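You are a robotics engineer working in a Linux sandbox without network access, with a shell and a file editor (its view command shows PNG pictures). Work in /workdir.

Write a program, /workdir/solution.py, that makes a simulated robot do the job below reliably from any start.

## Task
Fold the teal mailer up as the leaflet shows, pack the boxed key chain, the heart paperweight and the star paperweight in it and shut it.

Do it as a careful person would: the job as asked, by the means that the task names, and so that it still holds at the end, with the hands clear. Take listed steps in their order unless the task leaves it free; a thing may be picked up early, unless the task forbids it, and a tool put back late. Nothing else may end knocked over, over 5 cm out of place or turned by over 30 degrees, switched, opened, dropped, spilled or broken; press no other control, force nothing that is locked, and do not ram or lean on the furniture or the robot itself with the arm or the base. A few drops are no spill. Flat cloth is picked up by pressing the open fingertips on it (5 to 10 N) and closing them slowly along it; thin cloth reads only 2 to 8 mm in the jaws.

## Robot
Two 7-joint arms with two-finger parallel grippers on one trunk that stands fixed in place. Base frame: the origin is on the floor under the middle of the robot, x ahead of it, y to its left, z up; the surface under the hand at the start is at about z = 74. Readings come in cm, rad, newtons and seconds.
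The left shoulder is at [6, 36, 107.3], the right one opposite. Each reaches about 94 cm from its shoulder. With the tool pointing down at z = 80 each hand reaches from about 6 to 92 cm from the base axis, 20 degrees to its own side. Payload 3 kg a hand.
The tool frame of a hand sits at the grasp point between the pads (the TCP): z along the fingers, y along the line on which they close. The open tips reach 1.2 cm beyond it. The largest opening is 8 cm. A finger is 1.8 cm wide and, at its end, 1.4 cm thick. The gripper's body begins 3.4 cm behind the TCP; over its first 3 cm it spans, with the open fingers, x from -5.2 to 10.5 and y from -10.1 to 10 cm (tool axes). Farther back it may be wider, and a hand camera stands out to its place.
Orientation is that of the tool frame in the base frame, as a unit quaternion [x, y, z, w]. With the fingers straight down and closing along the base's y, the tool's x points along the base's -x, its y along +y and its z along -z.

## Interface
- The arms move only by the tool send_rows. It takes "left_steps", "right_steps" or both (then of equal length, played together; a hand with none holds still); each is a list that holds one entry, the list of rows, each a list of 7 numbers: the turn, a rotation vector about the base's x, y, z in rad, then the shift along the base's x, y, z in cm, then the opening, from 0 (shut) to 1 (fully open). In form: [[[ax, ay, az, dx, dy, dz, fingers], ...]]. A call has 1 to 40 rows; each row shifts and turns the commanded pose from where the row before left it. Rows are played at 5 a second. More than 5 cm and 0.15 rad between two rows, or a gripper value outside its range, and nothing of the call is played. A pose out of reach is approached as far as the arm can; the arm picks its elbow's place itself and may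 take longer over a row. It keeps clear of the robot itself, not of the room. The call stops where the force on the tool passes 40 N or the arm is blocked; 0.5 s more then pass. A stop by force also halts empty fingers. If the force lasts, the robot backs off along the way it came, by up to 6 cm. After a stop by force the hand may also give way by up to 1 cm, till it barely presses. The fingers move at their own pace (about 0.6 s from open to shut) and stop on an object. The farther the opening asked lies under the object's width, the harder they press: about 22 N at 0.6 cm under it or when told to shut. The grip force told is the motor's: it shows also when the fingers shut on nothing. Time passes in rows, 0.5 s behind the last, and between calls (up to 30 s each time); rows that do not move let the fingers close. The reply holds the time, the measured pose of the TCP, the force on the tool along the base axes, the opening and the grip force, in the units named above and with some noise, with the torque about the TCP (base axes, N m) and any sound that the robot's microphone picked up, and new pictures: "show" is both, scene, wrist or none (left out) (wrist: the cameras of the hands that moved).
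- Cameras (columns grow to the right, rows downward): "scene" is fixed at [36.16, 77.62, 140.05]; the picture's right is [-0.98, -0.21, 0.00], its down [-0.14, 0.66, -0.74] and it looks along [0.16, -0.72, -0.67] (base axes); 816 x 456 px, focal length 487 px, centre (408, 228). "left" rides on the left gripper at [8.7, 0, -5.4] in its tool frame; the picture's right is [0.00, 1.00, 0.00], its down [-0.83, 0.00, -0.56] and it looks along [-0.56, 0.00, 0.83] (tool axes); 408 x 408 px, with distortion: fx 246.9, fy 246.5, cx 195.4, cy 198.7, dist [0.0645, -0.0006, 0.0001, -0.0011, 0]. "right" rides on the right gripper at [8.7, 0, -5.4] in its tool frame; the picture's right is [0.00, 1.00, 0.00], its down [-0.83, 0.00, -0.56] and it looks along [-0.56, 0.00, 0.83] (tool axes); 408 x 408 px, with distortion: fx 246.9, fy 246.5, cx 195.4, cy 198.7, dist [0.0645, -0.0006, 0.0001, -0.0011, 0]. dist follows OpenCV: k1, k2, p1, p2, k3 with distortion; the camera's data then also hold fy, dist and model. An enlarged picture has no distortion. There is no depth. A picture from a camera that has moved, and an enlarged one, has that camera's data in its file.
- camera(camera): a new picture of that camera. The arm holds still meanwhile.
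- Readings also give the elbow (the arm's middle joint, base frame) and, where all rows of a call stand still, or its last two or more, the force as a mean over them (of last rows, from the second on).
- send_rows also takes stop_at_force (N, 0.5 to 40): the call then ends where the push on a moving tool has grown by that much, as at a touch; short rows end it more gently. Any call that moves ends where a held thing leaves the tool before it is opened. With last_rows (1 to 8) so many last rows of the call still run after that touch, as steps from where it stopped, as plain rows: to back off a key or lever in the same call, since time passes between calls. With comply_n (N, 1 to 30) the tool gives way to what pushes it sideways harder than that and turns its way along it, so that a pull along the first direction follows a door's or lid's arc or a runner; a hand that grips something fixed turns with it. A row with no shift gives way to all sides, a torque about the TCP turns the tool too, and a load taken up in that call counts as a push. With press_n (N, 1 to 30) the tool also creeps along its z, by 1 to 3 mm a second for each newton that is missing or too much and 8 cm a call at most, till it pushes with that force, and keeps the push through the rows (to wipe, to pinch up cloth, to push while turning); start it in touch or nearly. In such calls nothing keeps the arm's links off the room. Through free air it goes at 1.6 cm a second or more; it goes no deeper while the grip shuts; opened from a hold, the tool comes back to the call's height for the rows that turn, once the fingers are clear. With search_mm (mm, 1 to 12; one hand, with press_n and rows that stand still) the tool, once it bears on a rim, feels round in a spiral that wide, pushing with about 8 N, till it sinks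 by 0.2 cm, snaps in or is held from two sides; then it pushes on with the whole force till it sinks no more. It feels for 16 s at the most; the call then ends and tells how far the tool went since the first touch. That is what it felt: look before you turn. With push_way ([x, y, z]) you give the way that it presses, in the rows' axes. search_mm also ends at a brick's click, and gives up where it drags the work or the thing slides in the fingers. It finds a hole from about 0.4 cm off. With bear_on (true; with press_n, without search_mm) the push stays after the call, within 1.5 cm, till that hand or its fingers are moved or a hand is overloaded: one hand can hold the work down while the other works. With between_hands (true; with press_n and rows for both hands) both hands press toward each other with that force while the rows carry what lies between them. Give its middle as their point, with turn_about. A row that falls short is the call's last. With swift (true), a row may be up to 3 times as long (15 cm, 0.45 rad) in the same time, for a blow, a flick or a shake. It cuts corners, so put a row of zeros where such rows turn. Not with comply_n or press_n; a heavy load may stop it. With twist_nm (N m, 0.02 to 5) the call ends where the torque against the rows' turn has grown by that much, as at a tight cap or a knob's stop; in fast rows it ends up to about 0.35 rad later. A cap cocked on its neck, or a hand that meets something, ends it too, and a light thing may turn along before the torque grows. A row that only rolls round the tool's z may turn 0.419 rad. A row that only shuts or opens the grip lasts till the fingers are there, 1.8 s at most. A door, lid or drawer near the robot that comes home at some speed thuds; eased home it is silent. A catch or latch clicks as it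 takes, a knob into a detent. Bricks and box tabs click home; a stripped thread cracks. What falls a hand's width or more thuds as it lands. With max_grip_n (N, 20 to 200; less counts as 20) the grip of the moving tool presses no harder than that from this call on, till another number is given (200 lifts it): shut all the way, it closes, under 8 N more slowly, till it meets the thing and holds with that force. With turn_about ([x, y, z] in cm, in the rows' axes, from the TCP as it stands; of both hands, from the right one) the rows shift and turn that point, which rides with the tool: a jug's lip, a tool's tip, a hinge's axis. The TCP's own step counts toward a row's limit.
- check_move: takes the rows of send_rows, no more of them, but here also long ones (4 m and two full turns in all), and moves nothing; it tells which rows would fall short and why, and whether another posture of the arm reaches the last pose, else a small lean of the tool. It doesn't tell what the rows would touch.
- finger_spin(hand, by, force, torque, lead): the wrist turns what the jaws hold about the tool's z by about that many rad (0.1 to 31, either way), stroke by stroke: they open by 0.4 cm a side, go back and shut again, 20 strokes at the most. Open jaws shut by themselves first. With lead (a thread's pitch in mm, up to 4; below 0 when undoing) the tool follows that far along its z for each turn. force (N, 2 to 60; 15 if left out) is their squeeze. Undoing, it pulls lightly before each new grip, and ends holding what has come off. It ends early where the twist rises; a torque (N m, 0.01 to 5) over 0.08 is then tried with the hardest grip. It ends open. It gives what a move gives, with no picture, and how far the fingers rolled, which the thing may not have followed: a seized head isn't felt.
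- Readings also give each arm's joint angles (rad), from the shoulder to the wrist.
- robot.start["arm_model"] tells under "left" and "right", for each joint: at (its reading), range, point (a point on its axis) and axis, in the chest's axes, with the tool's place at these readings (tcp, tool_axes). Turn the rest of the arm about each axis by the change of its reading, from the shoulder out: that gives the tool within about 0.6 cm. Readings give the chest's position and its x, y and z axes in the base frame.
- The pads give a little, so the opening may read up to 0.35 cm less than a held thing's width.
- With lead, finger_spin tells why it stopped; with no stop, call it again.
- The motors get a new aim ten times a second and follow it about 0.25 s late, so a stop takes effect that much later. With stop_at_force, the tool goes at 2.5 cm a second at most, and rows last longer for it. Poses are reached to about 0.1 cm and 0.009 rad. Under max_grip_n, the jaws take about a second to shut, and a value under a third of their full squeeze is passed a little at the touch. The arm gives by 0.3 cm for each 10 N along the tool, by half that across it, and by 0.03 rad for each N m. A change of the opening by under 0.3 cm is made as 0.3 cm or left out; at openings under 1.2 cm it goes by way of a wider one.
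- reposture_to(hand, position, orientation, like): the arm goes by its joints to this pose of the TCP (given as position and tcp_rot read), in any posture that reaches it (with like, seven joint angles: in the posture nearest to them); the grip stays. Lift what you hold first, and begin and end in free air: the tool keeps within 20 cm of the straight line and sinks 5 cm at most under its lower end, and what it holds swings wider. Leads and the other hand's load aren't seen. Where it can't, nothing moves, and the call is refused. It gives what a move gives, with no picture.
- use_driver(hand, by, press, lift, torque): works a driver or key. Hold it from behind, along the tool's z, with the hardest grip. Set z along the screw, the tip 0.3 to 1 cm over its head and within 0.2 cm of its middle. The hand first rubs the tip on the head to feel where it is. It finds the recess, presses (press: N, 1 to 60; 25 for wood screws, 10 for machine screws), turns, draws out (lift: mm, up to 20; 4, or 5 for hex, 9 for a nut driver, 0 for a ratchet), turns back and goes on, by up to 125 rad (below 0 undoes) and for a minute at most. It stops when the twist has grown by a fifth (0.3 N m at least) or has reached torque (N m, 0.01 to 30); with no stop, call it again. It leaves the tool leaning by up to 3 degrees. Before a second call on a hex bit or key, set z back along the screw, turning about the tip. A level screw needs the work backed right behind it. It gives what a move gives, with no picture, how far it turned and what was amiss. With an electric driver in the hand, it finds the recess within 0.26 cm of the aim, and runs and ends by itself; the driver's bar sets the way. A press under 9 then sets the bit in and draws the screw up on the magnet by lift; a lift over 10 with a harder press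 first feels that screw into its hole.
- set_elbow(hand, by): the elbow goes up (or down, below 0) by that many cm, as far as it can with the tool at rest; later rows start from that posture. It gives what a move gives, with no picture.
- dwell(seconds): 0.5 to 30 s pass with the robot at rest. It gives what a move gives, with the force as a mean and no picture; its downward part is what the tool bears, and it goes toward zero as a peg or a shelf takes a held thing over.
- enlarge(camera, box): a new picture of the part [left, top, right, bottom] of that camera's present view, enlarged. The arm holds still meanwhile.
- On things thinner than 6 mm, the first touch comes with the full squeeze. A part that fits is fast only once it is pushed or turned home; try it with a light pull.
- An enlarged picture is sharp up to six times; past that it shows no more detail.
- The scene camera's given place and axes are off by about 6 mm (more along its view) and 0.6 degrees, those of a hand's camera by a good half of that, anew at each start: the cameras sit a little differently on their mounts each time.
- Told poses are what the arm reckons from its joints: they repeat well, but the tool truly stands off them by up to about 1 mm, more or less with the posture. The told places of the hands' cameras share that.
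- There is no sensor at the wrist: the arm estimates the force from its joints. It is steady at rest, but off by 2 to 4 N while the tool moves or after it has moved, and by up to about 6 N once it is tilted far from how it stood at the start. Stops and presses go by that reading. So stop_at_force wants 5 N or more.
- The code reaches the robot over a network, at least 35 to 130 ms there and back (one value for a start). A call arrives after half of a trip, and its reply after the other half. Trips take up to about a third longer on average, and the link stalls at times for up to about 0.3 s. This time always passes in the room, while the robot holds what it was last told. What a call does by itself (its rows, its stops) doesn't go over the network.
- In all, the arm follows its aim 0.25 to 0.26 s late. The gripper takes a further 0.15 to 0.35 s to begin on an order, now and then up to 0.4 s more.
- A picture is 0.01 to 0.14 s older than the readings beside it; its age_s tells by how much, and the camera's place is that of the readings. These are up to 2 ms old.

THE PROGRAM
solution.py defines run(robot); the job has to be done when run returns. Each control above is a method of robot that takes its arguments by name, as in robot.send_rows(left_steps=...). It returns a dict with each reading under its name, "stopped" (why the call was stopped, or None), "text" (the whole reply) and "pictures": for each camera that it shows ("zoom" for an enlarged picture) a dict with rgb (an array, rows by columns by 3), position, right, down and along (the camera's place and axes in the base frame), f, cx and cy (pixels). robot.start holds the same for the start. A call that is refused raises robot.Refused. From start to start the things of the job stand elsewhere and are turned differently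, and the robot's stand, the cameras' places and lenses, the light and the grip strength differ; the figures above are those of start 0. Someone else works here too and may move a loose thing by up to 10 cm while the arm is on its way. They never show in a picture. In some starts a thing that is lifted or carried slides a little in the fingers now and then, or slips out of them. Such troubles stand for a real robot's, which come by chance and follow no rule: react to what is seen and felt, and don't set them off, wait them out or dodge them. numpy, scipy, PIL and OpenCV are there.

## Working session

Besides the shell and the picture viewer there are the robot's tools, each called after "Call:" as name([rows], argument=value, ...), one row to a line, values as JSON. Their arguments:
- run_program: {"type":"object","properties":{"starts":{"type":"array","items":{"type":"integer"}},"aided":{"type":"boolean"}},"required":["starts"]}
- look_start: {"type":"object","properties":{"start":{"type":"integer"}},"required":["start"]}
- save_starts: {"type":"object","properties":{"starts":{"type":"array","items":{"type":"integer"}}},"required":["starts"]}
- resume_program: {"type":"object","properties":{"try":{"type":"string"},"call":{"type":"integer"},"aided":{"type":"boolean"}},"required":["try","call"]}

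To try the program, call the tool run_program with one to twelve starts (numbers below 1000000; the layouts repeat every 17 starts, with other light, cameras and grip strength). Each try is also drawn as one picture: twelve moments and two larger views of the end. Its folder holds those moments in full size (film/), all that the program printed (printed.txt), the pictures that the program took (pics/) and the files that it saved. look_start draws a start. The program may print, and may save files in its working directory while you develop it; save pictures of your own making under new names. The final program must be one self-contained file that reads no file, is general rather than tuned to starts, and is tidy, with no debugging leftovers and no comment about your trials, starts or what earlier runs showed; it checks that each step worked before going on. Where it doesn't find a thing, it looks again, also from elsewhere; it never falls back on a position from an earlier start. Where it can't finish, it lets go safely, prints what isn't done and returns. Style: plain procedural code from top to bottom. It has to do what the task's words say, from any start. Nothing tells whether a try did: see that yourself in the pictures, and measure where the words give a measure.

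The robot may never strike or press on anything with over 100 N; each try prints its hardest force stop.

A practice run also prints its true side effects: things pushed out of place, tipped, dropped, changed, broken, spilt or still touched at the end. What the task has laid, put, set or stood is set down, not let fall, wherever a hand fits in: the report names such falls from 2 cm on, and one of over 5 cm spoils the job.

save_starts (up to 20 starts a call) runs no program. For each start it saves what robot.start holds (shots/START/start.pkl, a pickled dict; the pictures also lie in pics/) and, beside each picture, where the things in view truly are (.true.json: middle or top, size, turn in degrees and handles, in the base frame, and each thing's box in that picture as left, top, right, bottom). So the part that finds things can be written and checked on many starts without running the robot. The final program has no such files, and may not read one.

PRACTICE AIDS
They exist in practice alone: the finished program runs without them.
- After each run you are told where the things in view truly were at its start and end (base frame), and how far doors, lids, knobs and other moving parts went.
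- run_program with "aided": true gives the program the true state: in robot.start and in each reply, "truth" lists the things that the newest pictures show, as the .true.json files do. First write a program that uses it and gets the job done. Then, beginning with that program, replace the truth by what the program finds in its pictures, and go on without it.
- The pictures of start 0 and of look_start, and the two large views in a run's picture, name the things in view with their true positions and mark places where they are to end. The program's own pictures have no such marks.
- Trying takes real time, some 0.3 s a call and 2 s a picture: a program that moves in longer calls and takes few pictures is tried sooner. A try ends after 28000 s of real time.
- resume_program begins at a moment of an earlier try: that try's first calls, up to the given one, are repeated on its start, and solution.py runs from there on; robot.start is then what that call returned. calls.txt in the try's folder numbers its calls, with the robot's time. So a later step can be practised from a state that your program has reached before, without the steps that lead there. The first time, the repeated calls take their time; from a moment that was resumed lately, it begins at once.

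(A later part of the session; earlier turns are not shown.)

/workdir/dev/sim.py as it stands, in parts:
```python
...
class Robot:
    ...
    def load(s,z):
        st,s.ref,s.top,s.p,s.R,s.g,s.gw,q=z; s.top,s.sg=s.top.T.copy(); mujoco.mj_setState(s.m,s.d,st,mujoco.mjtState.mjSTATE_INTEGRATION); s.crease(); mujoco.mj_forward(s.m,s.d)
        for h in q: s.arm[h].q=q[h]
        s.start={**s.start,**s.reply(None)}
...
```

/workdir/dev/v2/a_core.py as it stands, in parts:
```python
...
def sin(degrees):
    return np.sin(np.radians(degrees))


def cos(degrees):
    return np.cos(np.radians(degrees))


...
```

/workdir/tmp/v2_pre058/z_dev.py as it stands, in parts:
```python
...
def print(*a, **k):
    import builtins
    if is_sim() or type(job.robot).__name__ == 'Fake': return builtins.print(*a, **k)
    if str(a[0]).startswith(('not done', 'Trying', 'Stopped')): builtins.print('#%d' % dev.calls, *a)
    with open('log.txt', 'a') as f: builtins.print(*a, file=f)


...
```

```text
truly, parts that move: teal mailer left outer wall turns from 90 (shut) to 0 (open) degrees: 0 at the start, -0.1 to 90.4 on the way, 89.6 at the end; teal mailer left back ear turns from 90 (shut) to 0 (open) degrees: 0 at the start, -0.3 to 172 on the way, 90 at the end; teal mailer back wall turns from 90 (shut) to 0 (open) degrees: -0 at the start, -0.6 to 134.3 on the way, 91 at the end; teal mailer left wall top turns from 90 (shut) to 0 (open) degrees: 0 at the start, -0.1 to 99.4 on the way, 88.6 at the end; teal mailer left front ear turns from 90 (shut) to 0 (open) degrees: -0 at the start, -66.1 to 160.1 on the way, 89.5 at the end; teal mailer left inner wall turns from 90 (shut) to 0 (open) degrees: 0 at the start, 0 to 119.1 on the way, 90.8 at the end; teal mailer front wall turns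 from 90 (shut) to 0 (open) degrees: 0 at the start, 0 to 159 on the way, 89.3 at the end; teal mailer left lid wing turns from 90 (shut) to 0 (open) degrees: 0 at the start, -28.5 to 168.2 on the way, 95.4 at the end
The mailer is folded, packed and shut.

start 108: the program ran to its end; ended at 690 s after 336 calls; force stops 0; side effects: none; picture: runs/059_start108/film.png
truly, at the start (base frame, cm): teal mailer middle [57.3, -5.0, 74.1], turned 26.0 degrees; boxed key chain middle [41.7, -26.7, 74.8], turned 171.0 degrees; teal mailer inside top [57.1, -4.6, 74.3], turned 26.0 degrees; heart paperweight middle [37.4, -42.0, 74.8], turned -122.0 degrees; star paperweight middle [56.9, -31.2, 74.8], turned 171.0 degrees; teal mailer back wall middle [52.9, 3.8, 74.1], turned to -0.0 degrees (shut 90.0, open 0.0); teal mailer lid middle [48.6, 12.4, 74.1], turned to -0.0 degrees (shut 90.0, open 0.0); teal mailer left back ear middle [42.0, -1.8, 74.1], turned to 0.0 degrees (shut 90.0, open 0.0); teal mailer left lid wing middle [38.4, 7.3, 74.1], turned to 0.0 degrees (shut 90.0, open 0.0); teal mailer left outer wall middle [45.2, -11.0, 74.1], turned to 0.0 degrees (shut 90.0, open 0.0); teal mailer right back ear middle [63.9, 9.1, 74.1], turned to 0.0 degrees (shut 90.0, open 0.0); teal mailer tuck flap middle [44.5, 20.7, 74.1], turned to -0.0 degrees (shut 90.0, open 0.0); teal mailer right lid wing middle [58.8, 17.5, 74.1], turned to 0.0 degrees (shut 90.0, open 0.0); teal mailer left wall top middle [41.6, -12.8, 74.1], turned to 0.0 degrees (shut 90.0, open 0.0); teal mailer right outer wall middle [69.3, 1.0, 74.1], turned to 0.0 degrees (shut 90.0, open 0.0); teal mailer left inner wall middle [38.1, -14.5, 74.1], turned to 0.0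 degrees (shut 90.0, open 0.0)
truly, at the end (base frame, cm): teal mailer middle [48.0, 10.4, 74.1], turned -90.0 degrees; boxed key chain middle [48.5, 14.2, 75.1], turned 90.0 degrees; teal mailer inside top [48.4, 10.4, 74.3], turned -90.0 degrees; heart paperweight middle [45.5, 7.1, 75.1], turned -178.0 degrees; star paperweight middle [50.4, 5.9, 75.1], turned 178.0 degrees; teal mailer left wall top middle [48.0, 19.9, 81.5], turned to 86.5 degrees (shut 90.0, open 0.0); teal mailer right wall top middle [48.0, 0.8, 81.5], turned to 82.7 degrees (shut 90.0, open 0.0); teal mailer right outer wall middle [48.0, 0.5, 77.8], turned to 89.7 degrees (shut 90.0, open 0.0); teal mailer left lid wing middle [48.0, 18.8, 78.8], turned to 95.1 degrees (shut 90.0, open 0.0); teal mailer left outer wall middle [48.0, 20.2, 77.8], turned to 89.7 degrees (shut 90.0, open 0.0); teal mailer right lid wing middle [48.0, 1.9, 78.8], turned to 94.6 degrees (shut 90.0, open 0.0); teal mailer right inner wall middle [48.0, 1.2, 77.9], turned to 96.6 degrees (shut 90.0, open 0.0); teal mailer lid middle [48.0, 10.4, 81.6], turned to 87.9 degrees (shut 90.0, open 0.0); teal mailer tuck flap middle [42.1, 10.4, 78.4], turned to 91.7 degrees (shut 90.0, open 0.0); teal mailer front wall middle [41.8, 10.4, 77.8], turned to 89.3 degrees (shut 90.0, open 0.0); teal mailer back wall middle [54.1, 10.4, 77.8], turned to 91.0 degrees (shut 90.0, open 0.0)
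truly, parts that move: teal mailer back wall turns from 90 (shut) to 0 (open) degrees: -0 at the start, -0.7 to 136.8 on the way, 91 at the end; teal mailer lid turns from 90 (shut) to 0 (open) degrees: -0 at the start, -97.3 to 87.9 on the way, 87.9 at the end; teal mailer left back ear turns from 90 (shut) to 0 (open) degrees: 0 at the start, -3.2 to 172 on the way, 90.4 at the end; teal mailer left lid wing turns from 90 (shut) to 0 (open) degrees: 0 at the start, -29.1 to 168.6 on the way, 95.1 at the end; teal mailer left outer wall turns from 90 (shut) to 0 (open) degrees: 0 at the start, -0.2 to 90.4 on the way, 89.7 at the end; teal mailer right back ear turns from 90 (shut) to 0 (open) degrees: 0 at the start, -3.2 to 172 on the way, 89.6 at the end; teal mailer tuck flap turns from 90 (shut) to 0 (open) degrees: -0 at the start, -0 to 114.9 on the way, 91.7 at the end; teal mailer right lid wing turns from 90 (shut) to 0 (open) degrees: 0 at the start, 0 to 166.9 on the way, 94.6 at the end
Trying again, as the boxed key chain has slipped from the jaws.
Trying again, as stopped in row 4 (right hand): the force on the tool changed by as much as was asked.
The mailer is folded, packed and shut.

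start 110: the program ran to its end; ended at 633 s after 291 calls; force stops 0; side effects: none; picture: runs/059_start110/film.png
truly, at the start (base frame, cm): teal mailer middle [48.9, 12.3, 74.1], turned -33.0 degrees; boxed key chain middle [29.9, 1.9, 74.8], turned 104.0 degrees; teal mailer inside top [49.1, 12.6, 74.3], turned -33.0 degrees; heart paperweight middle [47.1, -15.9, 74.8], turned 2.0 degrees; star paperweight middle [37.9, -9.2, 74.8], turned 69.0 degrees; teal mailer right front ear middle [54.0, -2.5, 74.1], turned to -0.0 degrees (shut 90.0, open 0.0); teal mailer left lid wing middle [49.9, 34.8, 74.1], turned to 0.0 degrees (shut 90.0, open 0.0); teal mailer lid middle [59.5, 28.6, 74.1], turned to -0.0 degrees (shut 90.0, open 0.0); teal mailer tuck flap middle [64.5, 36.4, 74.1], turned to -0.0 degrees (shut 90.0, open 0.0); teal mailer left back ear middle [43.9, 27.0, 74.1], turned to 0.0 degrees (shut 90.0, open 0.0); teal mailer back wall middle [54.3, 20.5, 74.1], turned to -0.0 degrees (shut 90.0, open 0.0); teal mailer front wall middle [43.6, 4.0, 74.1], turned to 0.0 degrees (shut 90.0, open 0.0); teal mailer right wall top middle [63.6, 2.8, 74.1], turned to 0.0 degrees (shut 90.0, open 0.0); teal mailer right inner wall middle [66.9, 0.6, 74.1], turned to 0.0 degrees (shut 90.0, open 0.0); teal mailer right lid wing middle [69.1, 22.4, 74.1], turned to 0.0 degrees (shut 90.0, open 0.0); teal mailer right outer wall middle [60.3, 4.9, 74.1], turned to 0.0 degrees (shut 90.0, open 0.0)
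truly, at the end (base frame, cm): teal mailer middle [48.0, 10.3, 74.1], turned -90.0 degrees; boxed key chain middle [48.2, 14.1, 75.1], turned 90.0 degrees; teal mailer inside top [48.4, 10.3, 74.3], turned -90.0 degrees; heart paperweight middle [45.4, 7.0, 75.1], turned 1.0 degrees; star paperweight middle [50.1, 5.3, 75.1], turned 71.0 degrees; teal mailer left wall top middle [47.9, 19.8, 81.5], turned to 86.4 degrees (shut 90.0, open 0.0); teal mailer right wall top middle [48.0, 0.7, 81.5], turned to 86.5 degrees (shut 90.0, open 0.0); teal mailer right outer wall middle [48.0, 0.4, 77.8], turned to 89.6 degrees (shut 90.0, open 0.0); teal mailer left outer wall middle [47.9, 20.1, 77.8], turned to 89.6 degrees (shut 90.0, open 0.0); teal mailer left lid wing middle [48.0, 18.8, 78.7], turned to 94.2 degrees (shut 90.0, open 0.0); teal mailer left inner wall middle [47.9, 19.4, 77.9], turned to 93.1 degrees (shut 90.0, open 0.0); teal mailer right inner wall middle [48.0, 1.1, 77.9], turned to 92.9 degrees (shut 90.0, open 0.0); teal mailer right lid wing middle [48.1, 1.8, 78.7], turned to 96.1 degrees (shut 90.0, open 0.0); teal mailer right back ear middle [51.3, 0.8, 77.6], turned to 89.6 degrees (shut 90.0, open 0.0); teal mailer lid middle [48.0, 10.3, 81.4], turned to 89.6 degrees (shut 90.0, open 0.0); teal mailer tuck flap middle [42.1, 10.2, 78.0], turned to 90.1 degrees (shut 90.0, open 0.0)
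truly, parts that move: teal mailer right front ear turns from 90 (shut) to 0 (open) degrees: -0 at the start, -68.6 to 162.6 on the way, 89.6 at the end; teal mailer left lid wing turns from 90 (shut) to 0 (open) degrees: 0 at the start, -28.2 to 169.3 on the way, 94.2 at the end; teal mailer lid turns from 90 (shut) to 0 (open) degrees: -0 at the start, -96.9 to 89.6 on the way, 89.6 at the end; teal mailer tuck flap turns from 90 (shut) to 0 (open) degrees: -0 at the start, -0 to 114.6 on the way, 90.1 at the end; teal mailer left back ear turns from 90 (shut) to 0 (open) degrees: 0 at the start, -2.1 to 172 on the way, 90.4 at the end; teal mailer back wall turns from 90 (shut) to 0 (open) degrees: -0 at the start, -0.7 to 135.9 on the way, 91 at the end; teal mailer front wall turns from 90 (shut) to 0 (open) degrees: 0 at the start, 0 to 159.7 on the way, 89.3 at the end; teal mailer right wall top turns from 90 (shut) to 0 (open) degrees: 0 at the start, -0.2 to 98.3 on the way, 86.5 at the end
The mailer is folded, packed and shut.

start 111: the program ran to its end; ended at 688 s after 315 calls; force stops 0; side effects: none; picture: runs/059_start111/film.png
truly, at the start (base frame, cm): teal mailer middle [56.5, 16.8, 74.1], turned 1.0 degrees; boxed key chain middle [43.6, -11.7, 74.8], turned -73.0 degrees; teal mailer inside top [56.5, 17.2, 74.3], turned 1.0 degrees; heart paperweight middle [42.2, -21.9, 74.8], turned 13.0 degrees; star paperweight middle [63.8, -19.8, 74.8], turned 103.0 degrees; teal mailer back wall middle [56.4, 26.6, 74.1], turned to -0.0 degrees (shut 90.0, open 0.0); teal mailer lid middle [56.3, 36.2, 74.1], turned to -0.0 degrees (shut 90.0, open 0.0); teal mailer left back ear middle [44.1, 26.3, 74.1], turned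 to 0.0 degrees (shut 90.0, open 0.0); teal mailer left lid wing middle [44.9, 36.1, 74.1], turned to 0.0 degrees (shut 90.0, open 0.0); teal mailer right back ear middle [68.7, 26.6, 74.1], turned to 0.0 degrees (shut 90.0, open 0.0); teal mailer right lid wing middle [67.7, 36.4, 74.1], turned to 0.0 degrees (shut 90.0, open 0.0); teal mailer left outer wall middle [43.0, 16.7, 74.1], turned to 0.0 degrees (shut 90.0, open 0.0); teal mailer tuck flap middle [56.2, 45.5, 74.1], turned to -0.0 degrees (shut 90.0, open 0.0); teal mailer left wall top middle [39.0, 16.6, 74.1], turned to 0.0 degrees (shut 90.0, open 0.0); teal mailer right outer wall middle [70.0, 16.9, 74.1], turned to 0.0 degrees (shut 90.0, open 0.0); teal mailer front wall middle [56.6, 7.0, 74.1], turned to 0.0 degrees (shut 90.0, open 0.0)
truly, at the end (base frame, cm): teal mailer middle [47.9, 9.7, 74.1], turned -90.0 degrees; boxed key chain middle [48.2, 13.6, 75.1], turned -91.0 degrees; teal mailer inside top [48.3, 9.6, 74.3], turned -90.0 degrees; heart paperweight middle [45.1, 6.3, 75.1], turned -1.0 degrees; star paperweight middle [49.8, 5.1, 75.1], turned 108.0 degrees; teal mailer left wall top middle [47.9, 19.2, 81.5], turned to 86.6 degrees (shut 90.0, open 0.0); teal mailer right wall top middle [47.8, 0.1, 81.5], turned to 86.3 degrees (shut 90.0, open 0.0); teal mailer right outer wall middle [47.8, -0.2, 77.8], turned to 89.6 degrees (shut 90.0, open 0.0); teal mailer left outer wall middle [47.9, 19.5, 77.8], turned to 89.6 degrees (shut 90.0, open 0.0); teal mailer left lid wing middle [48.0, 18.1, 78.7], turned to 94.4 degrees (shut 90.0, open 0.0); teal mailer right inner wall middle [47.8, 0.5, 77.9], turned to 93.1 degrees (shut 90.0, open 0.0); teal mailer right lid wing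 middle [47.9, 1.2, 78.7], turned to 96.0 degrees (shut 90.0, open 0.0); teal mailer left inner wall middle [47.9, 18.8, 77.9], turned to 92.8 degrees (shut 90.0, open 0.0); teal mailer right back ear middle [51.1, 0.1, 77.6], turned to 89.6 degrees (shut 90.0, open 0.0); teal mailer lid middle [47.9, 9.7, 81.4], turned to 89.5 degrees (shut 90.0, open 0.0); teal mailer tuck flap middle [42.0, 9.7, 78.1], turned to 90.2 degrees (shut 90.0, open 0.0)
truly, parts that move: teal mailer back wall turns from 90 (shut) to 0 (open) degrees: -0 at the start, -0.7 to 136.3 on the way, 91 at the end; teal mailer lid turns from 90 (shut) to 0 (open) degrees: -0 at the start, -97.5 to 89.5 on the way, 89.5 at the end; teal mailer left back ear turns from 90 (shut) to 0 (open) degrees: 0 at the start, -2.6 to 172 on the way, 90.8 at the end; teal mailer left lid wing turns from 90 (shut) to 0 (open) degrees: 0 at the start, -28.2 to 168.2 on the way, 94.4 at the end; teal mailer right back ear turns from 90 (shut) to 0 (open) degrees: 0 at the start, -1.2 to 172 on the way, 89.6 at the end; teal mailer right lid wing turns from 90 (shut) to 0 (open) degrees: 0 at the start, 0 to 169.1 on the way, 96 at the end; teal mailer left outer wall turns from 90 (shut) to 0 (open) degrees: 0 at the start, -0.2 to 90.3 on the way, 89.6 at the end; teal mailer tuck flap turns from 90 (shut) to 0 (open) degrees: -0 at the start, -0 to 114.6 on the way, 90.2 at the end
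Trying again, as the boxed key chain is not in the jaws.
The mailer is folded, packed and shut.

start 113: the program ran to its end; ended at 610 s after 287 calls; force stops 0; side effects: none; picture: runs/059_start113/film.png
truly, at the start (base frame, cm): teal mailer middle [42.7, 18.2, 74.1], turned -76.0 degrees; boxed key chain middle [35.8, -18.5, 74.8], turned -121.0 degrees; teal mailer inside top [43.0, 18.3, 74.3], turned -76.0 degrees; heart paperweight middle [55.7, -13.5, 74.8], turned 141.0 degrees; star paperweight middle [60.6, -2.8, 74.8], turned -102.0 degrees; teal mailer right inner wall middle [47.7, -2.6, 74.1], turned to 0.0 degrees (shut 90.0, open 0.0); teal mailer right wall top middle [46.7, 1.2, 74.1], turned to 0.0 degrees (shut 90.0, open 0.0); teal mailer left back ear middle [49.2, 32.4, 74.1], turned to 0.0 degrees (shut 90.0, open 0.0); teal mailer left outer wall middle [39.5, 31.4, 74.1], turned to 0.0 degrees (shut 90.0, open 0.0); teal mailer back wall middle [52.2, 20.5, 74.1], turned to -0.0 degrees (shut 90.0, open 0.0); teal mailer left lid wing middle [58.9, 33.9, 74.1], turned to 0.0 degrees (shut 90.0, open 0.0); teal mailer left wall top middle [38.6, 35.2, 74.1], turned to 0.0 degrees (shut 90.0, open 0.0); blue t-shirt middle [71.3, -46.1, 76.2], its own corners (two of the hem, then the upper outer ends) [[70.7, -43.0, 74.1], [68.8, -45.3, 74.2], [74.0, -51.1, 74.1], [62.6, -44.5, 74.6]], the middle of its top edge [79.3, -44.8, 75.2], 25% lying open; teal mailer right outer wall middle [45.8, 5.1, 74.1], turned to -0.0 degrees (shut 90.0, open 0.0); teal mailer left inner wall middle [37.6, 39.1, 74.1], turned to 0.0 degrees (shut 90.0, open 0.0); teal mailer lid middle [61.6, 22.8, 74.1], turned to -0.0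 degrees (shut 90.0, open 0.0)
truly, at the end (base frame, cm): teal mailer middle [47.8, 10.0, 74.1], turned -89.0 degrees; boxed key chain middle [48.2, 13.6, 75.1], turned -89.0 degrees; teal mailer inside top [48.2, 10.0, 74.3], turned -89.0 degrees; heart paperweight middle [45.7, 6.7, 75.1], turned -178.0 degrees; star paperweight middle [50.7, 5.5, 75.1], turned -106.0 degrees; teal mailer left wall top middle [47.7, 19.5, 81.5], turned to 86.1 degrees (shut 90.0, open 0.0); teal mailer right wall top middle [48.0, 0.5, 81.5], turned to 85.6 degrees (shut 90.0, open 0.0); teal mailer right outer wall middle [48.0, 0.2, 77.8], turned to 89.6 degrees (shut 90.0, open 0.0); teal mailer left outer wall middle [47.7, 19.9, 77.8], turned to 89.6 degrees (shut 90.0, open 0.0); teal mailer right lid wing middle [48.0, 1.4, 78.7], turned to 92.5 degrees (shut 90.0, open 0.0); teal mailer left lid wing middle [47.7, 18.6, 78.7], turned to 93.1 degrees (shut 90.0, open 0.0); teal mailer right inner wall middle [48.0, 0.9, 77.9], turned to 93.8 degrees (shut 90.0, open 0.0); teal mailer lid middle [47.8, 10.0, 81.4], turned to 89.5 degrees (shut 90.0, open 0.0); teal mailer tuck flap middle [41.9, 9.9, 78.0], turned to 90.1 degrees (shut 90.0, open 0.0); teal mailer front wall middle [41.6, 9.9, 77.8], turned to 89.3 degrees (shut 90.0, open 0.0); teal mailer back wall middle [53.9, 10.1, 77.8], turned to 91.0 degrees (shut 90.0, open 0.0)
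truly, parts that move: teal mailer right inner wall turns from 90 (shut) to 0 (open) degrees: 0 at the start, 0 to 119.6 on the way, 93.8 at the end; teal mailer right wall top turns from 90 (shut) to 0 (open) degrees: 0 at the start, -0.1 to 98.2 on the way, 85.6 at the end; teal mailer left back ear turns from 90 (shut) to 0 (open) degrees: 0 at the start, -1 to 172 on the way, 90 at the end; teal mailer left outer wall turns from 90 (shut) to 0 (open) degrees: 0 at the start, -0.2 to 90.4 on the way, 89.6 at the end; teal mailer back wall turns from 90 (shut) to 0 (open) degrees: -0 at the start, -0.7 to 134.9 on the way, 91 at the end; teal mailer left lid wing turns from 90 (shut) to 0 (open) degrees: 0 at the start, -28.5 to 167.4 on the way, 93.1 at the end; teal mailer left wall top turns from 90 (shut) to 0 (open) degrees: 0 at the start, 0 to 98.9 on the way, 86.1 at the end; teal mailer right outer wall turns from 90 (shut) to 0 (open) degrees: -0 at the start, -2.8 to 90.4 on the way, 89.6 at the end
The mailer is folded, packed and shut.

start 114: the program ran to its end; ended at 629 s after 291 calls; force stops 0; side effects: none; picture: runs/059_start114/film.png
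truly, at the start (base frame, cm): teal mailer middle [54.8, 24.4, 74.1], turned -111.0 degrees; boxed key chain middle [60.6, -13.5, 74.8], turned -1.0 degrees; teal mailer inside top [55.1, 24.2, 74.3], turned -111.0 degrees; heart paperweight middle [48.5, -24.7, 74.8], turned 119.0 degrees; star paperweight middle [69.5, -8.9, 74.8], turned -28.0 degrees; teal mailer front wall middle [45.6, 27.8, 74.1], turned to 0.0 degrees (shut 90.0, open 0.0); teal mailer left front ear middle [50.1, 39.2, 74.1], turned to -0.0 degrees (shut 90.0, open 0.0); teal mailer left outer wall middle [59.5, 37.0, 74.1], turned to 0.0 degrees (shut 90.0, open 0.0); teal mailer left wall top middle [60.9, 40.7, 74.1], turned to 0.0 degrees (shut 90.0, open 0.0); teal mailer back wall middle [64.0, 20.9, 74.1], turned to -0.0 degrees (shut 90.0, open 0.0); teal mailer left back ear middle [68.1, 32.4, 74.1], turned to 0.0 degrees (shut 90.0, open 0.0); teal mailer left inner wall middle [62.3, 44.4, 74.1], turned to 0.0 degrees (shut 90.0, open 0.0); teal mailer right front ear middle [41.4, 16.3, 74.1], turned to -0.0 degrees (shut 90.0, open 0.0); teal mailer right outer wall middle [50.0, 11.7, 74.1], turned to -0.0 degrees (shut 90.0, open 0.0); teal mailer right back ear middle [59.5, 9.5, 74.1], turned to 0.0 degrees (shut 90.0, open 0.0); teal mailer right wall top middle [48.6, 8.0, 74.1], turned to 0.0 degrees (shut 90.0, open 0.0)
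truly, at the end (base frame, cm): teal mailer middle [47.9, 9.6, 74.1], turned -89.0 degrees; boxed key chain middle [48.5, 13.4, 75.1], turned 92.0 degrees; teal mailer inside top [48.3, 9.6, 74.3], turned -89.0 degrees; heart paperweight middle [45.6, 6.2, 75.1], turned -176.0 degrees; star paperweight middle [50.9, 5.4, 75.1], turned -31.0 degrees; teal mailer right wall top middle [48.0, 0.1, 81.5], turned to 85.9 degrees (shut 90.0, open 0.0); teal mailer left wall top middle [47.8, 19.1, 81.5], turned to 85.9 degrees (shut 90.0, open 0.0); teal mailer right outer wall middle [48.0, -0.3, 77.8], turned to 89.6 degrees (shut 90.0, open 0.0); teal mailer right inner wall middle [48.0, 0.4, 77.9], turned to 93.5 degrees (shut 90.0, open 0.0); teal mailer right lid wing middle [48.1, 1.2, 78.6], turned to 96.3 degrees (shut 90.0, open 0.0); teal mailer left outer wall middle [47.8, 19.4, 77.8], turned to 89.7 degrees (shut 90.0, open 0.0); teal mailer left lid wing middle [47.9, 18.1, 78.6], turned to 93.4 degrees (shut 90.0, open 0.0); teal mailer left inner wall middle [47.8, 18.7, 77.9], turned to 93.5 degrees (shut 90.0, open 0.0); teal mailer lid middle [47.9, 9.6, 81.3], turned to 90.5 degrees (shut 90.0, open 0.0); teal mailer tuck flap middle [42.0, 9.5, 77.8], turned to 89.1 degrees (shut 90.0, open 0.0); teal mailer front wall middle [41.7, 9.5, 77.8], turned to 89.3 degrees (shut 90.0, open 0.0)
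truly, parts that move: teal mailer front wall turns from 90 (shut) to 0 (open) degrees: 0 at the start, 0 to 157.4 on the way, 89.3 at the end; teal mailer left front ear turns from 90 (shut) to 0 (open) degrees: -0 at the start, -60.6 to 159.2 on the way, 89.6 at the end; teal mailer left outer wall turns from 90 (shut) to 0 (open) degrees: 0 at the start, -0.1 to 90.3 on the way, 89.7 at the end; teal mailer left wall top turns from 90 (shut) to 0 (open) degrees: 0 at the start, 0 to 98.1 on the way, 85.9 at the end; teal mailer back wall turns from 90 (shut) to 0 (open) degrees: -0 at the start, -0.7 to 136.3 on the way, 91 at the end; teal mailer left back ear turns from 90 (shut) to 0 (open) degrees: 0 at the start, -2.6 to 172 on the way, 90.4 at the end; teal mailer left inner wall turns from 90 (shut) to 0 (open) degrees: 0 at the start, 0 to 119.3 on the way, 93.5 at the end; teal mailer right front ear turns from 90 (shut) to 0 (open) degrees: -0 at the start, -60.6 to 163.1 on the way, 89.6 at the end
The mailer is folded, packed and shut.

start 115: the program ran to its end; ended at 665 s after 315 calls; force stops 0; side effects: none; picture: runs/059_start115/film.png
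truly, at the start (base frame, cm): teal mailer middle [52.1, 20.6, 74.1], turned -86.0 degrees; boxed key chain middle [48.9, -23.9, 74.8], turned 123.0 degrees; teal mailer inside top [52.5, 20.7, 74.3], turned -86.0 degrees; heart paperweight middle [74.1, -6.2, 74.8], turned -45.0 degrees; star paperweight middle [53.3, -10.7, 74.8], turned 24.0 degrees; teal mailer left outer wall middle [51.3, 34.1, 74.1], turned to 0.0 degrees (shut 90.0, open 0.0); teal mailer left back ear middle [61.0, 33.5, 74.1], turned to 0.0 degrees (shut 90.0, open 0.0); teal mailer back wall middle [61.9, 21.3, 74.1], turned to -0.0 degrees (shut 90.0, open 0.0); teal mailer left wall top middle [51.0, 38.1, 74.1], turned to 0.0 degrees (shut 90.0, open 0.0); teal mailer right inner wall middle [53.5, -0.7, 74.1], turned to 0.0 degrees (shut 90.0, open 0.0); teal mailer left front ear middle [41.7, 32.3, 74.1], turned to -0.0 degrees (shut 90.0, open 0.0); teal mailer front wall middle [42.4, 20.0, 74.1], turned to 0.0 degrees (shut 90.0, open 0.0); teal mailer left inner wall middle [50.8, 42.0, 74.1], turned to 0.0 degrees (shut 90.0, open 0.0); teal mailer right wall top middle [53.3, 3.2, 74.1], turned to 0.0 degrees (shut 90.0, open 0.0); teal mailer left lid wing middle [70.8, 33.3, 74.1], turned to 0.0 degrees (shut 90.0, open 0.0); teal mailer lid middle [71.6, 21.9, 74.1], turned to -0.0 degrees (shut 90.0, open 0.0)
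truly, at the end (base frame, cm): teal mailer middle [48.1, 9.8, 74.1], turned -90.0 degrees; boxed key chain middle [48.4, 13.6, 75.1], turned 90.0 degrees; teal mailer inside top [48.5, 9.8, 74.3], turned -90.0 degrees; heart paperweight middle [45.6, 6.5, 75.1], turned -1.0 degrees; star paperweight middle [50.4, 5.6, 75.1], turned 38.0 degrees; teal mailer left wall top middle [48.1, 19.3, 81.5], turned to 86.8 degrees (shut 90.0, open 0.0); teal mailer right wall top middle [48.2, 0.3, 81.5], turned to 86.8 degrees (shut 90.0, open 0.0); teal mailer right outer wall middle [48.2, 0.0, 77.8], turned to 89.6 degrees (shut 90.0, open 0.0); teal mailer left outer wall middle [48.1, 19.7, 77.8], turned to 89.6 degrees (shut 90.0, open 0.0); teal mailer left lid wing middle [48.1, 18.4, 78.7], turned to 93.3 degrees (shut 90.0, open 0.0); teal mailer right lid wing middle [48.2, 1.4, 78.7], turned to 94.9 degrees (shut 90.0, open 0.0); teal mailer right inner wall middle [48.2, 0.7, 77.9], turned to 92.7 degrees (shut 90.0, open 0.0); teal mailer left inner wall middle [48.1, 19.0, 77.9], turned to 92.6 degrees (shut 90.0, open 0.0); teal mailer lid middle [48.1, 9.8, 81.4], turned to 89.5 degrees (shut 90.0, open 0.0); teal mailer tuck flap middle [42.2, 9.8, 78.0], turned to 90.2 degrees (shut 90.0, open 0.0); teal mailer front wall middle [41.9, 9.8, 77.8], turned to 89.3 degrees (shut 90.0, open 0.0)
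truly, parts that move: teal mailer left outer wall turns from 90 (shut) to 0 (open) degrees: 0 at the start, -0.1 to 90.4 on the way, 89.6 at the end; teal mailer left back ear turns from 90 (shut) to 0 (open) degrees: 0 at the start, -4.4 to 172 on the way, 90.9 at the end; teal mailer back wall turns from 90 (shut) to 0 (open) degrees: -0 at the start, -0.4 to 137.6 on the way, 91 at the end; teal mailer left wall top turns from 90 (shut) to 0 (open) degrees: 0 at the start, 0 to 99.2 on the way, 86.8 at the end; teal mailer right inner wall turns from 90 (shut) to 0 (open) degrees: 0 at the start, 0 to 114.5 on the way, 92.7 at the end; teal mailer left front ear turns from 90 (shut) to 0 (open) degrees: -0 at the start, -59.9 to 163.7 on the way, 89.8 at the end; teal mailer front wall turns from 90 (shut) to 0 (open) degrees: 0 at the start, 0 to 157.2 on the way, 89.3 at the end; teal mailer left inner wall turns from 90 (shut) to 0 (open) degrees: 0 at the start, 0 to 119 on the way, 92.6 at the end
Trying again, as the star paperweight has slipped from the jaws.
Trying again, as the heart paperweight has slipped from the jaws.
The mailer is folded, packed and shut.

start 117: the program ran to its end; ended at 650 s after 293 calls; force stops 0; side effects: none; picture: runs/059_start117/film.png
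truly, at the start (base frame, cm): teal mailer middle [45.0, 21.5, 74.1], turned -127.0 degrees; boxed key chain middle [42.8, -20.3, 74.8], turned -136.0 degrees; teal mailer inside top [45.3, 21.2, 74.3], turned -127.0 degrees; heart paperweight middle [43.3, -10.3, 74.8], turned 19.0 degrees; star paperweight middle [60.0, -9.8, 74.8], turned 63.0 degrees; teal mailer left back ear middle [60.1, 25.3, 74.1], turned to 0.0 degrees (shut 90.0, open 0.0); teal mailer left outer wall middle [53.2, 32.2, 74.1], turned to 0.0 degrees (shut 90.0, open 0.0); teal mailer left wall top middle [55.6, 35.3, 74.1], turned to 0.0 degrees (shut 90.0, open 0.0); teal mailer left inner wall middle [58.0, 38.5, 74.1], turned to 0.0 degrees (shut 90.0, open 0.0); teal mailer back wall middle [52.8, 15.5, 74.1], turned to -0.0 degrees (shut 90.0, open 0.0); teal mailer left lid wing middle [67.4, 18.7, 74.1], turned to 0.0 degrees (shut 90.0, open 0.0); teal mailer left front ear middle [44.8, 37.1, 74.1], turned to -0.0 degrees (shut 90.0, open 0.0); teal mailer lid middle [60.5, 9.6, 74.1], turned to -0.0 degrees (shut 90.0, open 0.0); teal mailer right lid wing middle [53.5, 0.6, 74.1], turned to 0.0 degrees (shut 90.0, open 0.0); teal mailer tuck flap middle [67.8, 4.0, 74.1], turned to -0.0 degrees (shut 90.0, open 0.0); teal mailer front wall middle [37.2, 27.4, 74.1], turned to 0.0 degrees (shut 90.0, open 0.0)
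truly, at the end (base frame, cm): teal mailer middle [47.8, 10.3, 74.1], turned -89.0 degrees; boxed key chain middle [48.0, 13.9, 75.1], turned -88.0 degrees; teal mailer inside top [48.2, 10.3, 74.3], turned -89.0 degrees; heart paperweight middle [45.8, 6.7, 75.1], turned 7.0 degrees; star paperweight middle [50.1, 5.2, 75.1], turned 71.0 degrees; teal mailer left wall top middle [47.7, 19.8, 81.5], turned to 88.5 degrees (shut 90.0, open 0.0); teal mailer right wall top middle [47.9, 0.7, 81.5], turned to 86.2 degrees (shut 90.0, open 0.0); teal mailer left outer wall middle [47.6, 20.1, 77.8], turned to 89.6 degrees (shut 90.0, open 0.0); teal mailer right outer wall middle [47.9, 0.4, 77.8], turned to 89.6 degrees (shut 90.0, open 0.0); teal mailer left lid wing middle [47.7, 18.8, 78.7], turned to 93.7 degrees (shut 90.0, open 0.0); teal mailer right lid wing middle [47.9, 1.8, 78.8], turned to 95.8 degrees (shut 90.0, open 0.0); teal mailer right inner wall middle [47.9, 1.1, 77.9], turned to 93.2 degrees (shut 90.0, open 0.0); teal mailer right back ear middle [51.2, 0.8, 77.6], turned to 89.6 degrees (shut 90.0, open 0.0); teal mailer lid middle [47.8, 10.3, 81.5], turned to 88.7 degrees (shut 90.0, open 0.0); teal mailer tuck flap middle [41.9, 10.2, 78.2], turned to 90.9 degrees (shut 90.0, open 0.0); teal mailer front wall middle [41.6, 10.2, 77.8], turned to 89.3 degrees (shut 90.0, open 0.0)
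truly, parts that move: teal mailer left back ear turns from 90 (shut) to 0 (open) degrees: 0 at the start, -3.1 to 172 on the way, 90 at the end; teal mailer left outer wall turns from 90 (shut) to 0 (open) degrees: 0 at the start, -0.1 to 90.4 on the way, 89.6 at the end; teal mailer left wall top turns from 90 (shut) to 0 (open) degrees: 0 at the start, -0.3 to 99.3 on the way, 88.5 at the end; teal mailer left inner wall turns from 90 (shut) to 0 (open) degrees: 0 at the start, -0.2 to 119 on the way, 90.9 at the end; teal mailer back wall turns from 90 (shut) to 0 (open) degrees: -0 at the start, -0.7 to 136.7 on the way, 91 at the end; teal mailer left lid wing turns from 90 (shut) to 0 (open) degrees: 0 at the start, -29.4 to 168.7 on the way, 93.7 at the end; teal mailer left front ear turns from 90 (shut) to 0 (open) degrees: -0 at the start, -68 to 158.4 on the way, 89.5 at the end; teal mailer lid turns from 90 (shut) to 0 (open) degrees: -0 at the start, -98.4 to 88.7 on the way, 88.7 at the end
The mailer is folded, packed and shut.

start 118: the program ran to its end; ended at 653 s after 310 calls; force stops 0; side effects: none; picture: runs/059_start118/film.png
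truly, at the start (base frame, cm): teal mailer middle [47.7, 18.1, 74.1], turned -97.0 degrees; boxed key chain middle [43.9, -17.2, 74.8], turned -28.0 degrees; teal mailer inside top [48.1, 18.1, 74.3], turned -97.0 degrees; heart paperweight middle [59.8, -3.9, 74.8], turned 58.0 degrees; star paperweight middle [68.2, -5.8, 74.8], turned -126.0 degrees; teal mailer left back ear middle [58.7, 29.2, 74.1], turned to 0.0 degrees (shut 90.0, open 0.0); teal mailer left lid wing middle [68.3, 27.2, 74.1], turned to 0.0 degrees (shut 90.0, open 0.0); teal mailer left outer wall middle [49.2, 31.5, 74.1], turned to 0.0 degrees (shut 90.0, open 0.0); teal mailer right inner wall middle [45.1, -3.2, 74.1], turned to 0.0 degrees (shut 90.0, open 0.0); teal mailer left wall top middle [49.7, 35.5, 74.1], turned to 0.0 degrees (shut 90.0, open 0.0); teal mailer back wall middle [57.4, 17.0, 74.1], turned to -0.0 degrees (shut 90.0, open 0.0); teal mailer lid middle [67.0, 15.8, 74.1], turned to -0.0 degrees (shut 90.0, open 0.0); teal mailer left inner wall middle [50.2, 39.4, 74.1], turned to 0.0 degrees (shut 90.0, open 0.0); teal mailer right wall top middle [45.6, 0.7, 74.1], turned to 0.0 degrees (shut 90.0, open 0.0); teal mailer tuck flap middle [76.2, 14.7, 74.1], turned to -0.0 degrees (shut 90.0, open 0.0); teal mailer right back ear middle [55.8, 4.8, 74.1], turned to 0.0 degrees (shut 90.0, open 0.0)
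truly, at the end (base frame, cm): teal mailer middle [47.8, 10.3, 74.1], turned -89.0 degrees; boxed key chain middle [48.0, 13.9, 75.1], turned -89.0 degrees; teal mailer inside top [48.2, 10.3, 74.3], turned -89.0 degrees; heart paperweight middle [45.4, 6.8, 75.1], turned 7.0 degrees; star paperweight middle [50.6, 5.0, 75.1], turned -144.0 degrees; teal mailer left wall top middle [47.6, 19.8, 81.5], turned to 88.9 degrees (shut 90.0, open 0.0); teal mailer right wall top middle [48.0, 0.8, 81.5], turned to 85.3 degrees (shut 90.0, open 0.0); teal mailer right outer wall middle [48.0, 0.4, 77.8], turned to 89.6 degrees (shut 90.0, open 0.0); teal mailer left outer wall middle [47.6, 20.1, 77.8], turned to 89.6 degrees (shut 90.0, open 0.0); teal mailer left lid wing middle [47.7, 18.7, 78.6], turned to 95.3 degrees (shut 90.0, open 0.0); teal mailer right inner wall middle [48.0, 1.1, 77.9], turned to 94.1 degrees (shut 90.0, open 0.0); teal mailer right lid wing middle [48.1, 1.8, 78.6], turned to 95.5 degrees (shut 90.0, open 0.0); teal mailer lid middle [47.9, 10.3, 81.4], turned to 89.9 degrees (shut 90.0, open 0.0); teal mailer tuck flap middle [41.9, 10.2, 78.0], turned to 89.8 degrees (shut 90.0, open 0.0); teal mailer front wall middle [41.6, 10.2, 77.8], turned to 89.3 degrees (shut 90.0, open 0.0); teal mailer back wall middle [53.9, 10.4, 77.8], turned to 91.0 degrees (shut 90.0, open 0.0)
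truly, parts that move: teal mailer left back ear turns from 90 (shut) to 0 (open) degrees: 0 at the start, -2.9 to 172 on the way, 90.2 at the end; teal mailer left lid wing turns from 90 (shut) to 0 (open) degrees: 0 at the start, -28 to 167.6 on the way, 95.3 at the end; teal mailer left outer wall turns from 90 (shut) to 0 (open) degrees: 0 at the start, -0.2 to 90.3 on the way, 89.6 at the end; teal mailer right inner wall turns from 90 (shut) to 0 (open) degrees: 0 at the start, 0 to 119.6 on the way, 94.1 at the end; teal mailer left wall top turns from 90 (shut) to 0 (open) degrees: 0 at the start, -0.2 to 98.2 on the way, 88.9 at the end; teal mailer back wall turns from 90 (shut) to 0 (open) degrees: -0 at the start, -0.6 to 136.6 on the way, 91 at the end; teal mailer lid turns from 90 (shut) to 0 (open) degrees: -0 at the start, -97.9 to 89.9 on the way, 89.9 at the end; teal mailer left inner wall turns from 90 (shut) to 0 (open) degrees: 0 at the start, -0.2 to 119.4 on the way, 90.6 at the end
Trying again, as the heart paperweight has slipped from the jaws.
The mailer is folded, packed and shut.
```

```bash
cd /workdir; cd runs; for d in 058_* 059_*; do echo "$d: $(grep -ci 'stop' $d/calls.txt) $(grep -ci 'thud' $d/calls.txt)"; done | tr '\n' ';'; echo; head -c 900 059_start108/calls.txt; echo; grep -n -i "stop" 059_start108/calls.txt | cut -c1-220 | head -20
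```

```text
058_start102: 0 0;058_start104: 0 0;058_start107: 0 0;058_start109: 0 0;058_start112: 0 0;058_start116: 0 0;059_start103: 0 0;059_start105: 0 0;059_start106: 0 0;059_start108: 0 0;059_start110: 0 0;059_start111: 0 0;059_start113: 0 0;059_start114: 0 0;059_start115: 0 0;059_start117: 0 0;059_start118: 0 0;
1 1.0 s send_rows
2 2.5 s send_rows
3 2.5 s camera
4 5.6 s send_rows
5 5.6 s camera
6 9.4 s send_rows
7 9.4 s camera
8 15.7 s send_rows
9 15.8 s camera
10 18.5 s send_rows
11 18.6 s camera
12 20.6 s send_rows
13 20.6 s camera
14 24.4 s send_rows
15 24.5 s camera
16 26.5 s send_rows
17 26.6 s camera
18 28.5 s send_rows
19 28.5 s camera
20 30.1 s send_rows
21 30.2 s camera
22 31.5 s send_rows
23 32.8 s send_rows
24 34.8 s send_rows
25 35.7 s send_rows
26 38.6 s send_rows
27 40.9 s send_rows
28 43.0 s send_rows
29 45.5 s send_rows
30 45.6 s camera
31 48.2 s send_rows
32 48.3 s camera
33 49.6 s send_rows
34 51.0 s send_rows
35 53.1 s send_rows
36 54.1 s send_rows
37 57.1 s send_rows
38 58.7 s send_rows
39 60.8 s send_rows
40 62.9 s send_rows
41 65.9 s send_rows
42 65.9 s camera
43 70.8 s send_rows
44 72.1 s send_rows
45 73.3 s send_rows
46 75.0 s send_rows
47 76.8 s send_rows
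48 78.5 s send_
```

View /workdir/runs/059_start108/film.png

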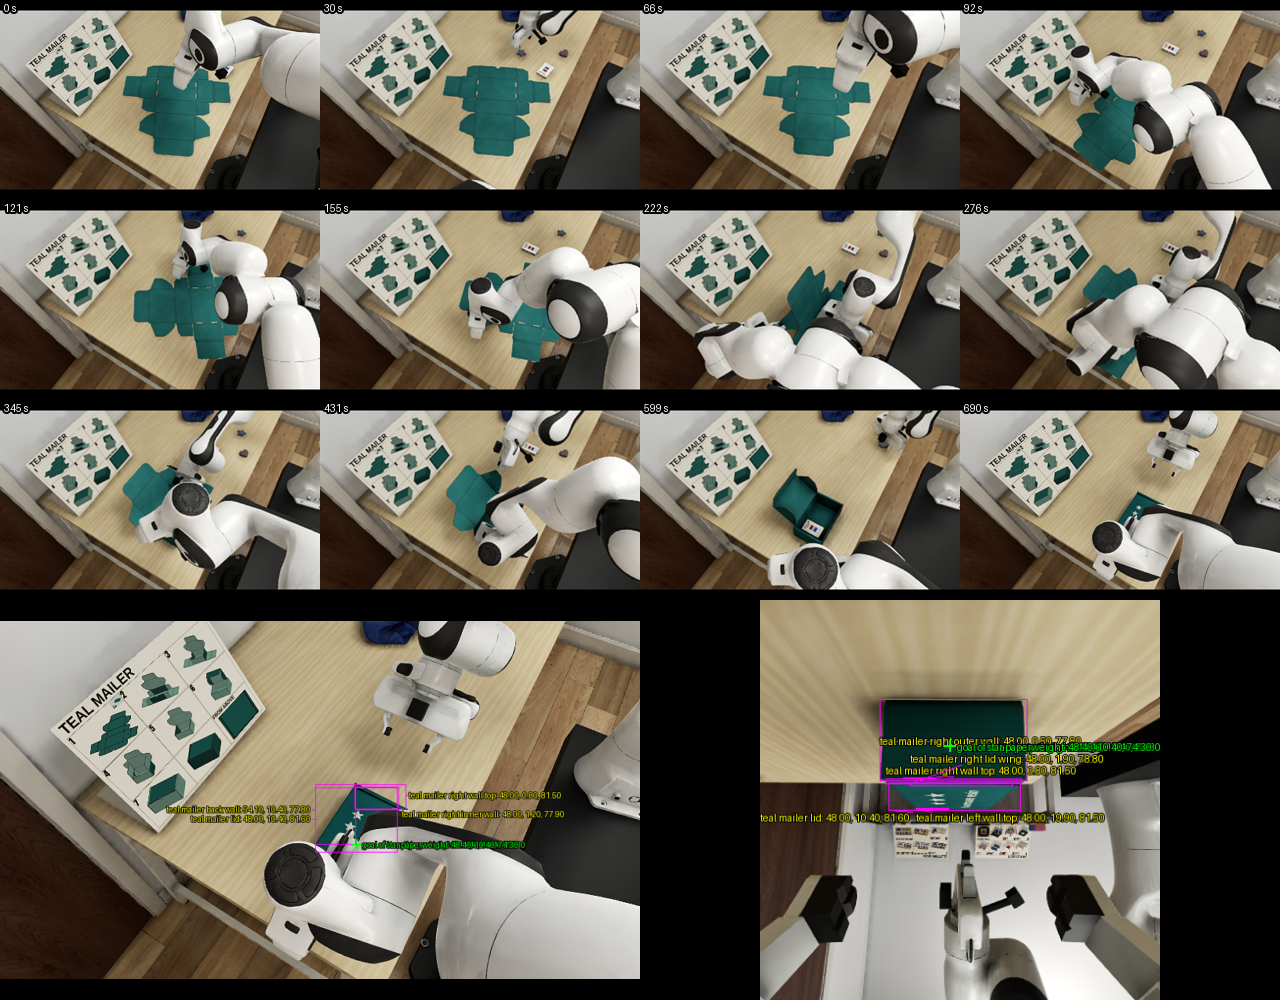

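```bash
cd /workdir/dev; wc -l sim.py; grep -n "def \|^class \|start" sim.py | cut -c1-200 | head -70; cat rs.sh sh.sh
```

```text
260 sim.py
8:def ext(P,z0=-T,z1=T): return [(x,y,z) for x,y in P for z in (z0,z1)]
9:def rect(x0,x1,y0,y1): return [(x0,y0),(x1,y0),(x1,y1),(x0,y1)]
10:def panels():
26:def box(x0,x1,y0,y1,z0,z1): return ext(rect(x0,x1,y0,y1),z0,z1)
27:def cyl(r,z0,z1,cx=0,cy=0): return ext([(cx+r*np.cos(a),cy+r*np.sin(a)) for a in np.arange(10)*np.pi/5],z0,z1)
33:class Arm:
34:    def __init__(s,am,chest):
38:    def fk(s,q):
44:    def ik(s,p,R,q,it=12,pull=0.0):
58:    def balls(s,q):
66:class Robot:
68:    def __init__(s,start=16,pose=None,mu=.55,grip=float(os.environ.get('GRIP',32)),items=True,stiff=float(os.environ.get('STIFF',1)),spots=None):
69:        st=pickle.load(open(f'/workdir/shots/{start%17}/start.pkl','rb')); L=layout(start%17); s.L=L
72:        def geom(name,V,cls,extra=''):
80:        def kids(n):
99:        s.gn=[m.geom(i).name for i in range(m.ngeom)]; s.ishand=np.array([n.startswith(('left ','right ')) and n.split()[1].split('#')[0] in (*HAND,'tip','shank') for n in s.gn])
106:        s.seed=start; s.hits={}; s.notes={}; s.calls=0; s.frames=[]; s.pull=0.02
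108:        s.start={**st,**s.reply(None)}; s.start['pictures']={}
109:    def crease(s):
119:    def tick(s):
126:    def watch(s):
143:    def contacts(s,least=.3):
149:    def low(s,k,v): s.notes[k]=min(s.notes.get(k,99),v)
150:    def report(s):
153:    def force(s,h): return (s.d.xpos[s.bid[h]]-s.d.mocap_pos[s.mid[h]])*3000
154:    def truth(s):
159:    def reply(s,stop):
165:    def aim(s,h,p,R): s.d.mocap_pos[s.mid[h]]=p/100; s.d.mocap_quat[s.mid[h]]=R.as_quat()[[3,0,1,2]]
166:    def wait(s,t):
170:    def send_rows(s,left_steps=None,right_steps=None,show=None,stop_at_force=None,max_grip_n=None,**kw):
195:    def dwell(s,seconds): s.wait(seconds); return s.reply(None)
196:    def camera(s,camera):
204:            if n.startswith((camera+' cam',camera+' bracket')): continue
222:    def check_move(s,left_steps=None,right_steps=None):
233:    def save(s):
236:    def load(s,z):
239:        s.start={**s.start,**s.reply(None)}
240:    def draw(s,eye=(-40,-55,50),at=(0,4,6),size=(330,250),f=480,text=''):
258:    def snap(s,text='',**kw): s.frames.append(s.draw(text=text,**kw))
259:    def sheet(s,fn='/workdir/tmp/a.png',cols=3):
# rs.sh FIRST LAST starts... : replica runs, two at a time, output in tmp/rN.txt
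a=$1; b=$2; shift 2
echo "$@" | tr ' ' '\n' | OMP_NUM_THREADS=1 xargs -P2 -I{} sh -c "timeout 550 python /workdir/dev/tv.py {} $a $b > /workdir/tmp/r{}.txt 2>&1"
# sh.sh starts: the notable lines of replica runs
for s in "$@"; do echo == $s; grep -E 'FAIL|\[|>|Error|pushed|shut' /workdir/tmp/r$s.txt | sed 's/| L [-0-9,]* w[-0-9.]* R [-0-9,]* w[-0-9.]*/|/; s/[LR].tip>table:[0-9]//; s/R.shank>front wall:[0-4]//' | grep -E 'FAIL|\[|>|Error|pushed|shut' | cut -c1-170; done
```

```bash
cd /workdir; ls shots | tr '\n' ' '; python - <<'E'
import json,glob,numpy as np
for s in range(17):
    T={}
    for f in glob.glob(f'/workdir/shots/{s}/**/*.true.json',recursive=True):
        d=json.load(open(f)); d=d if isinstance(d,list) else d.get('things',d)
        for t in d: T[t['name']]=t
    g=lambda n: ('%.0f,%.0f'%tuple((T[n].get('centre') or T[n].get('middle'))[:2]) if n in T else '-')
    m=T.get('teal mailer',{})
    c=np.array((m.get('centre') or m.get('middle'))[:2]); y=np.radians(m['yaw']); mid=c+9.3*np.array([-np.sin(y),np.cos(y)])
    print(s,'mailer',g('teal mailer'),'%.0f'%m['yaw'],'mid %.0f,%.0f'%tuple(mid),'|',g('boxed key chain'),g('heart paperweight'),g('star paperweight'),'|',[ (n,g(n)) for n in T if 'mailer' not in n and 'paperw' not in n and 'key chain' not in n])
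E
```

```text
0 1 10 11 12 13 14 15 16 2 3 4 5 6 7 8 9 0 mailer 43,19 -109 mid 52,16 | 66,-10 46,-27 42,-10 | []
1 mailer 52,18 -8 mid 53,27 | 46,-14 62,-6 37,-19 | [('blue t-shirt', '76,-46')]
2 mailer 59,9 -149 mid 63,1 | 42,-23 60,-24 53,-36 | []
3 mailer 58,15 -5 mid 59,24 | 40,-19 45,-5 57,-10 | []
4 mailer 49,22 -158 mid 52,13 | 41,-22 58,-22 64,-14 | []
5 mailer 54,14 -102 mid 63,13 | 57,-20 42,-18 42,-27 | []
6 mailer 57,-5 26 mid 53,3 | 42,-27 37,-42 57,-31 | []
7 mailer 41,23 -77 mid 50,25 | 46,-7 49,-21 57,6 | []
8 mailer 49,12 -33 mid 54,20 | 30,2 47,-16 38,-9 | [('blue t-shirt', '71,-41')]
9 mailer 56,17 1 mid 56,26 | 44,-12 42,-22 64,-20 | []
10 mailer 54,20 -54 mid 61,26 | 68,-18 57,-9 71,-9 | []
11 mailer 43,18 -76 mid 52,20 | 36,-18 56,-14 61,-3 | []
12 mailer 55,24 -111 mid 63,21 | 61,-14 48,-25 70,-9 | []
13 mailer 52,21 -86 mid 61,21 | 49,-24 74,-6 53,-11 | []
14 mailer 39,12 -71 mid 48,15 | 35,-32 55,-22 47,-19 | []
15 mailer 45,22 -127 mid 52,16 | 43,-20 43,-10 60,-10 | []
16 mailer 48,18 -97 mid 57,17 | 44,-17 60,-4 68,-6 | []
```

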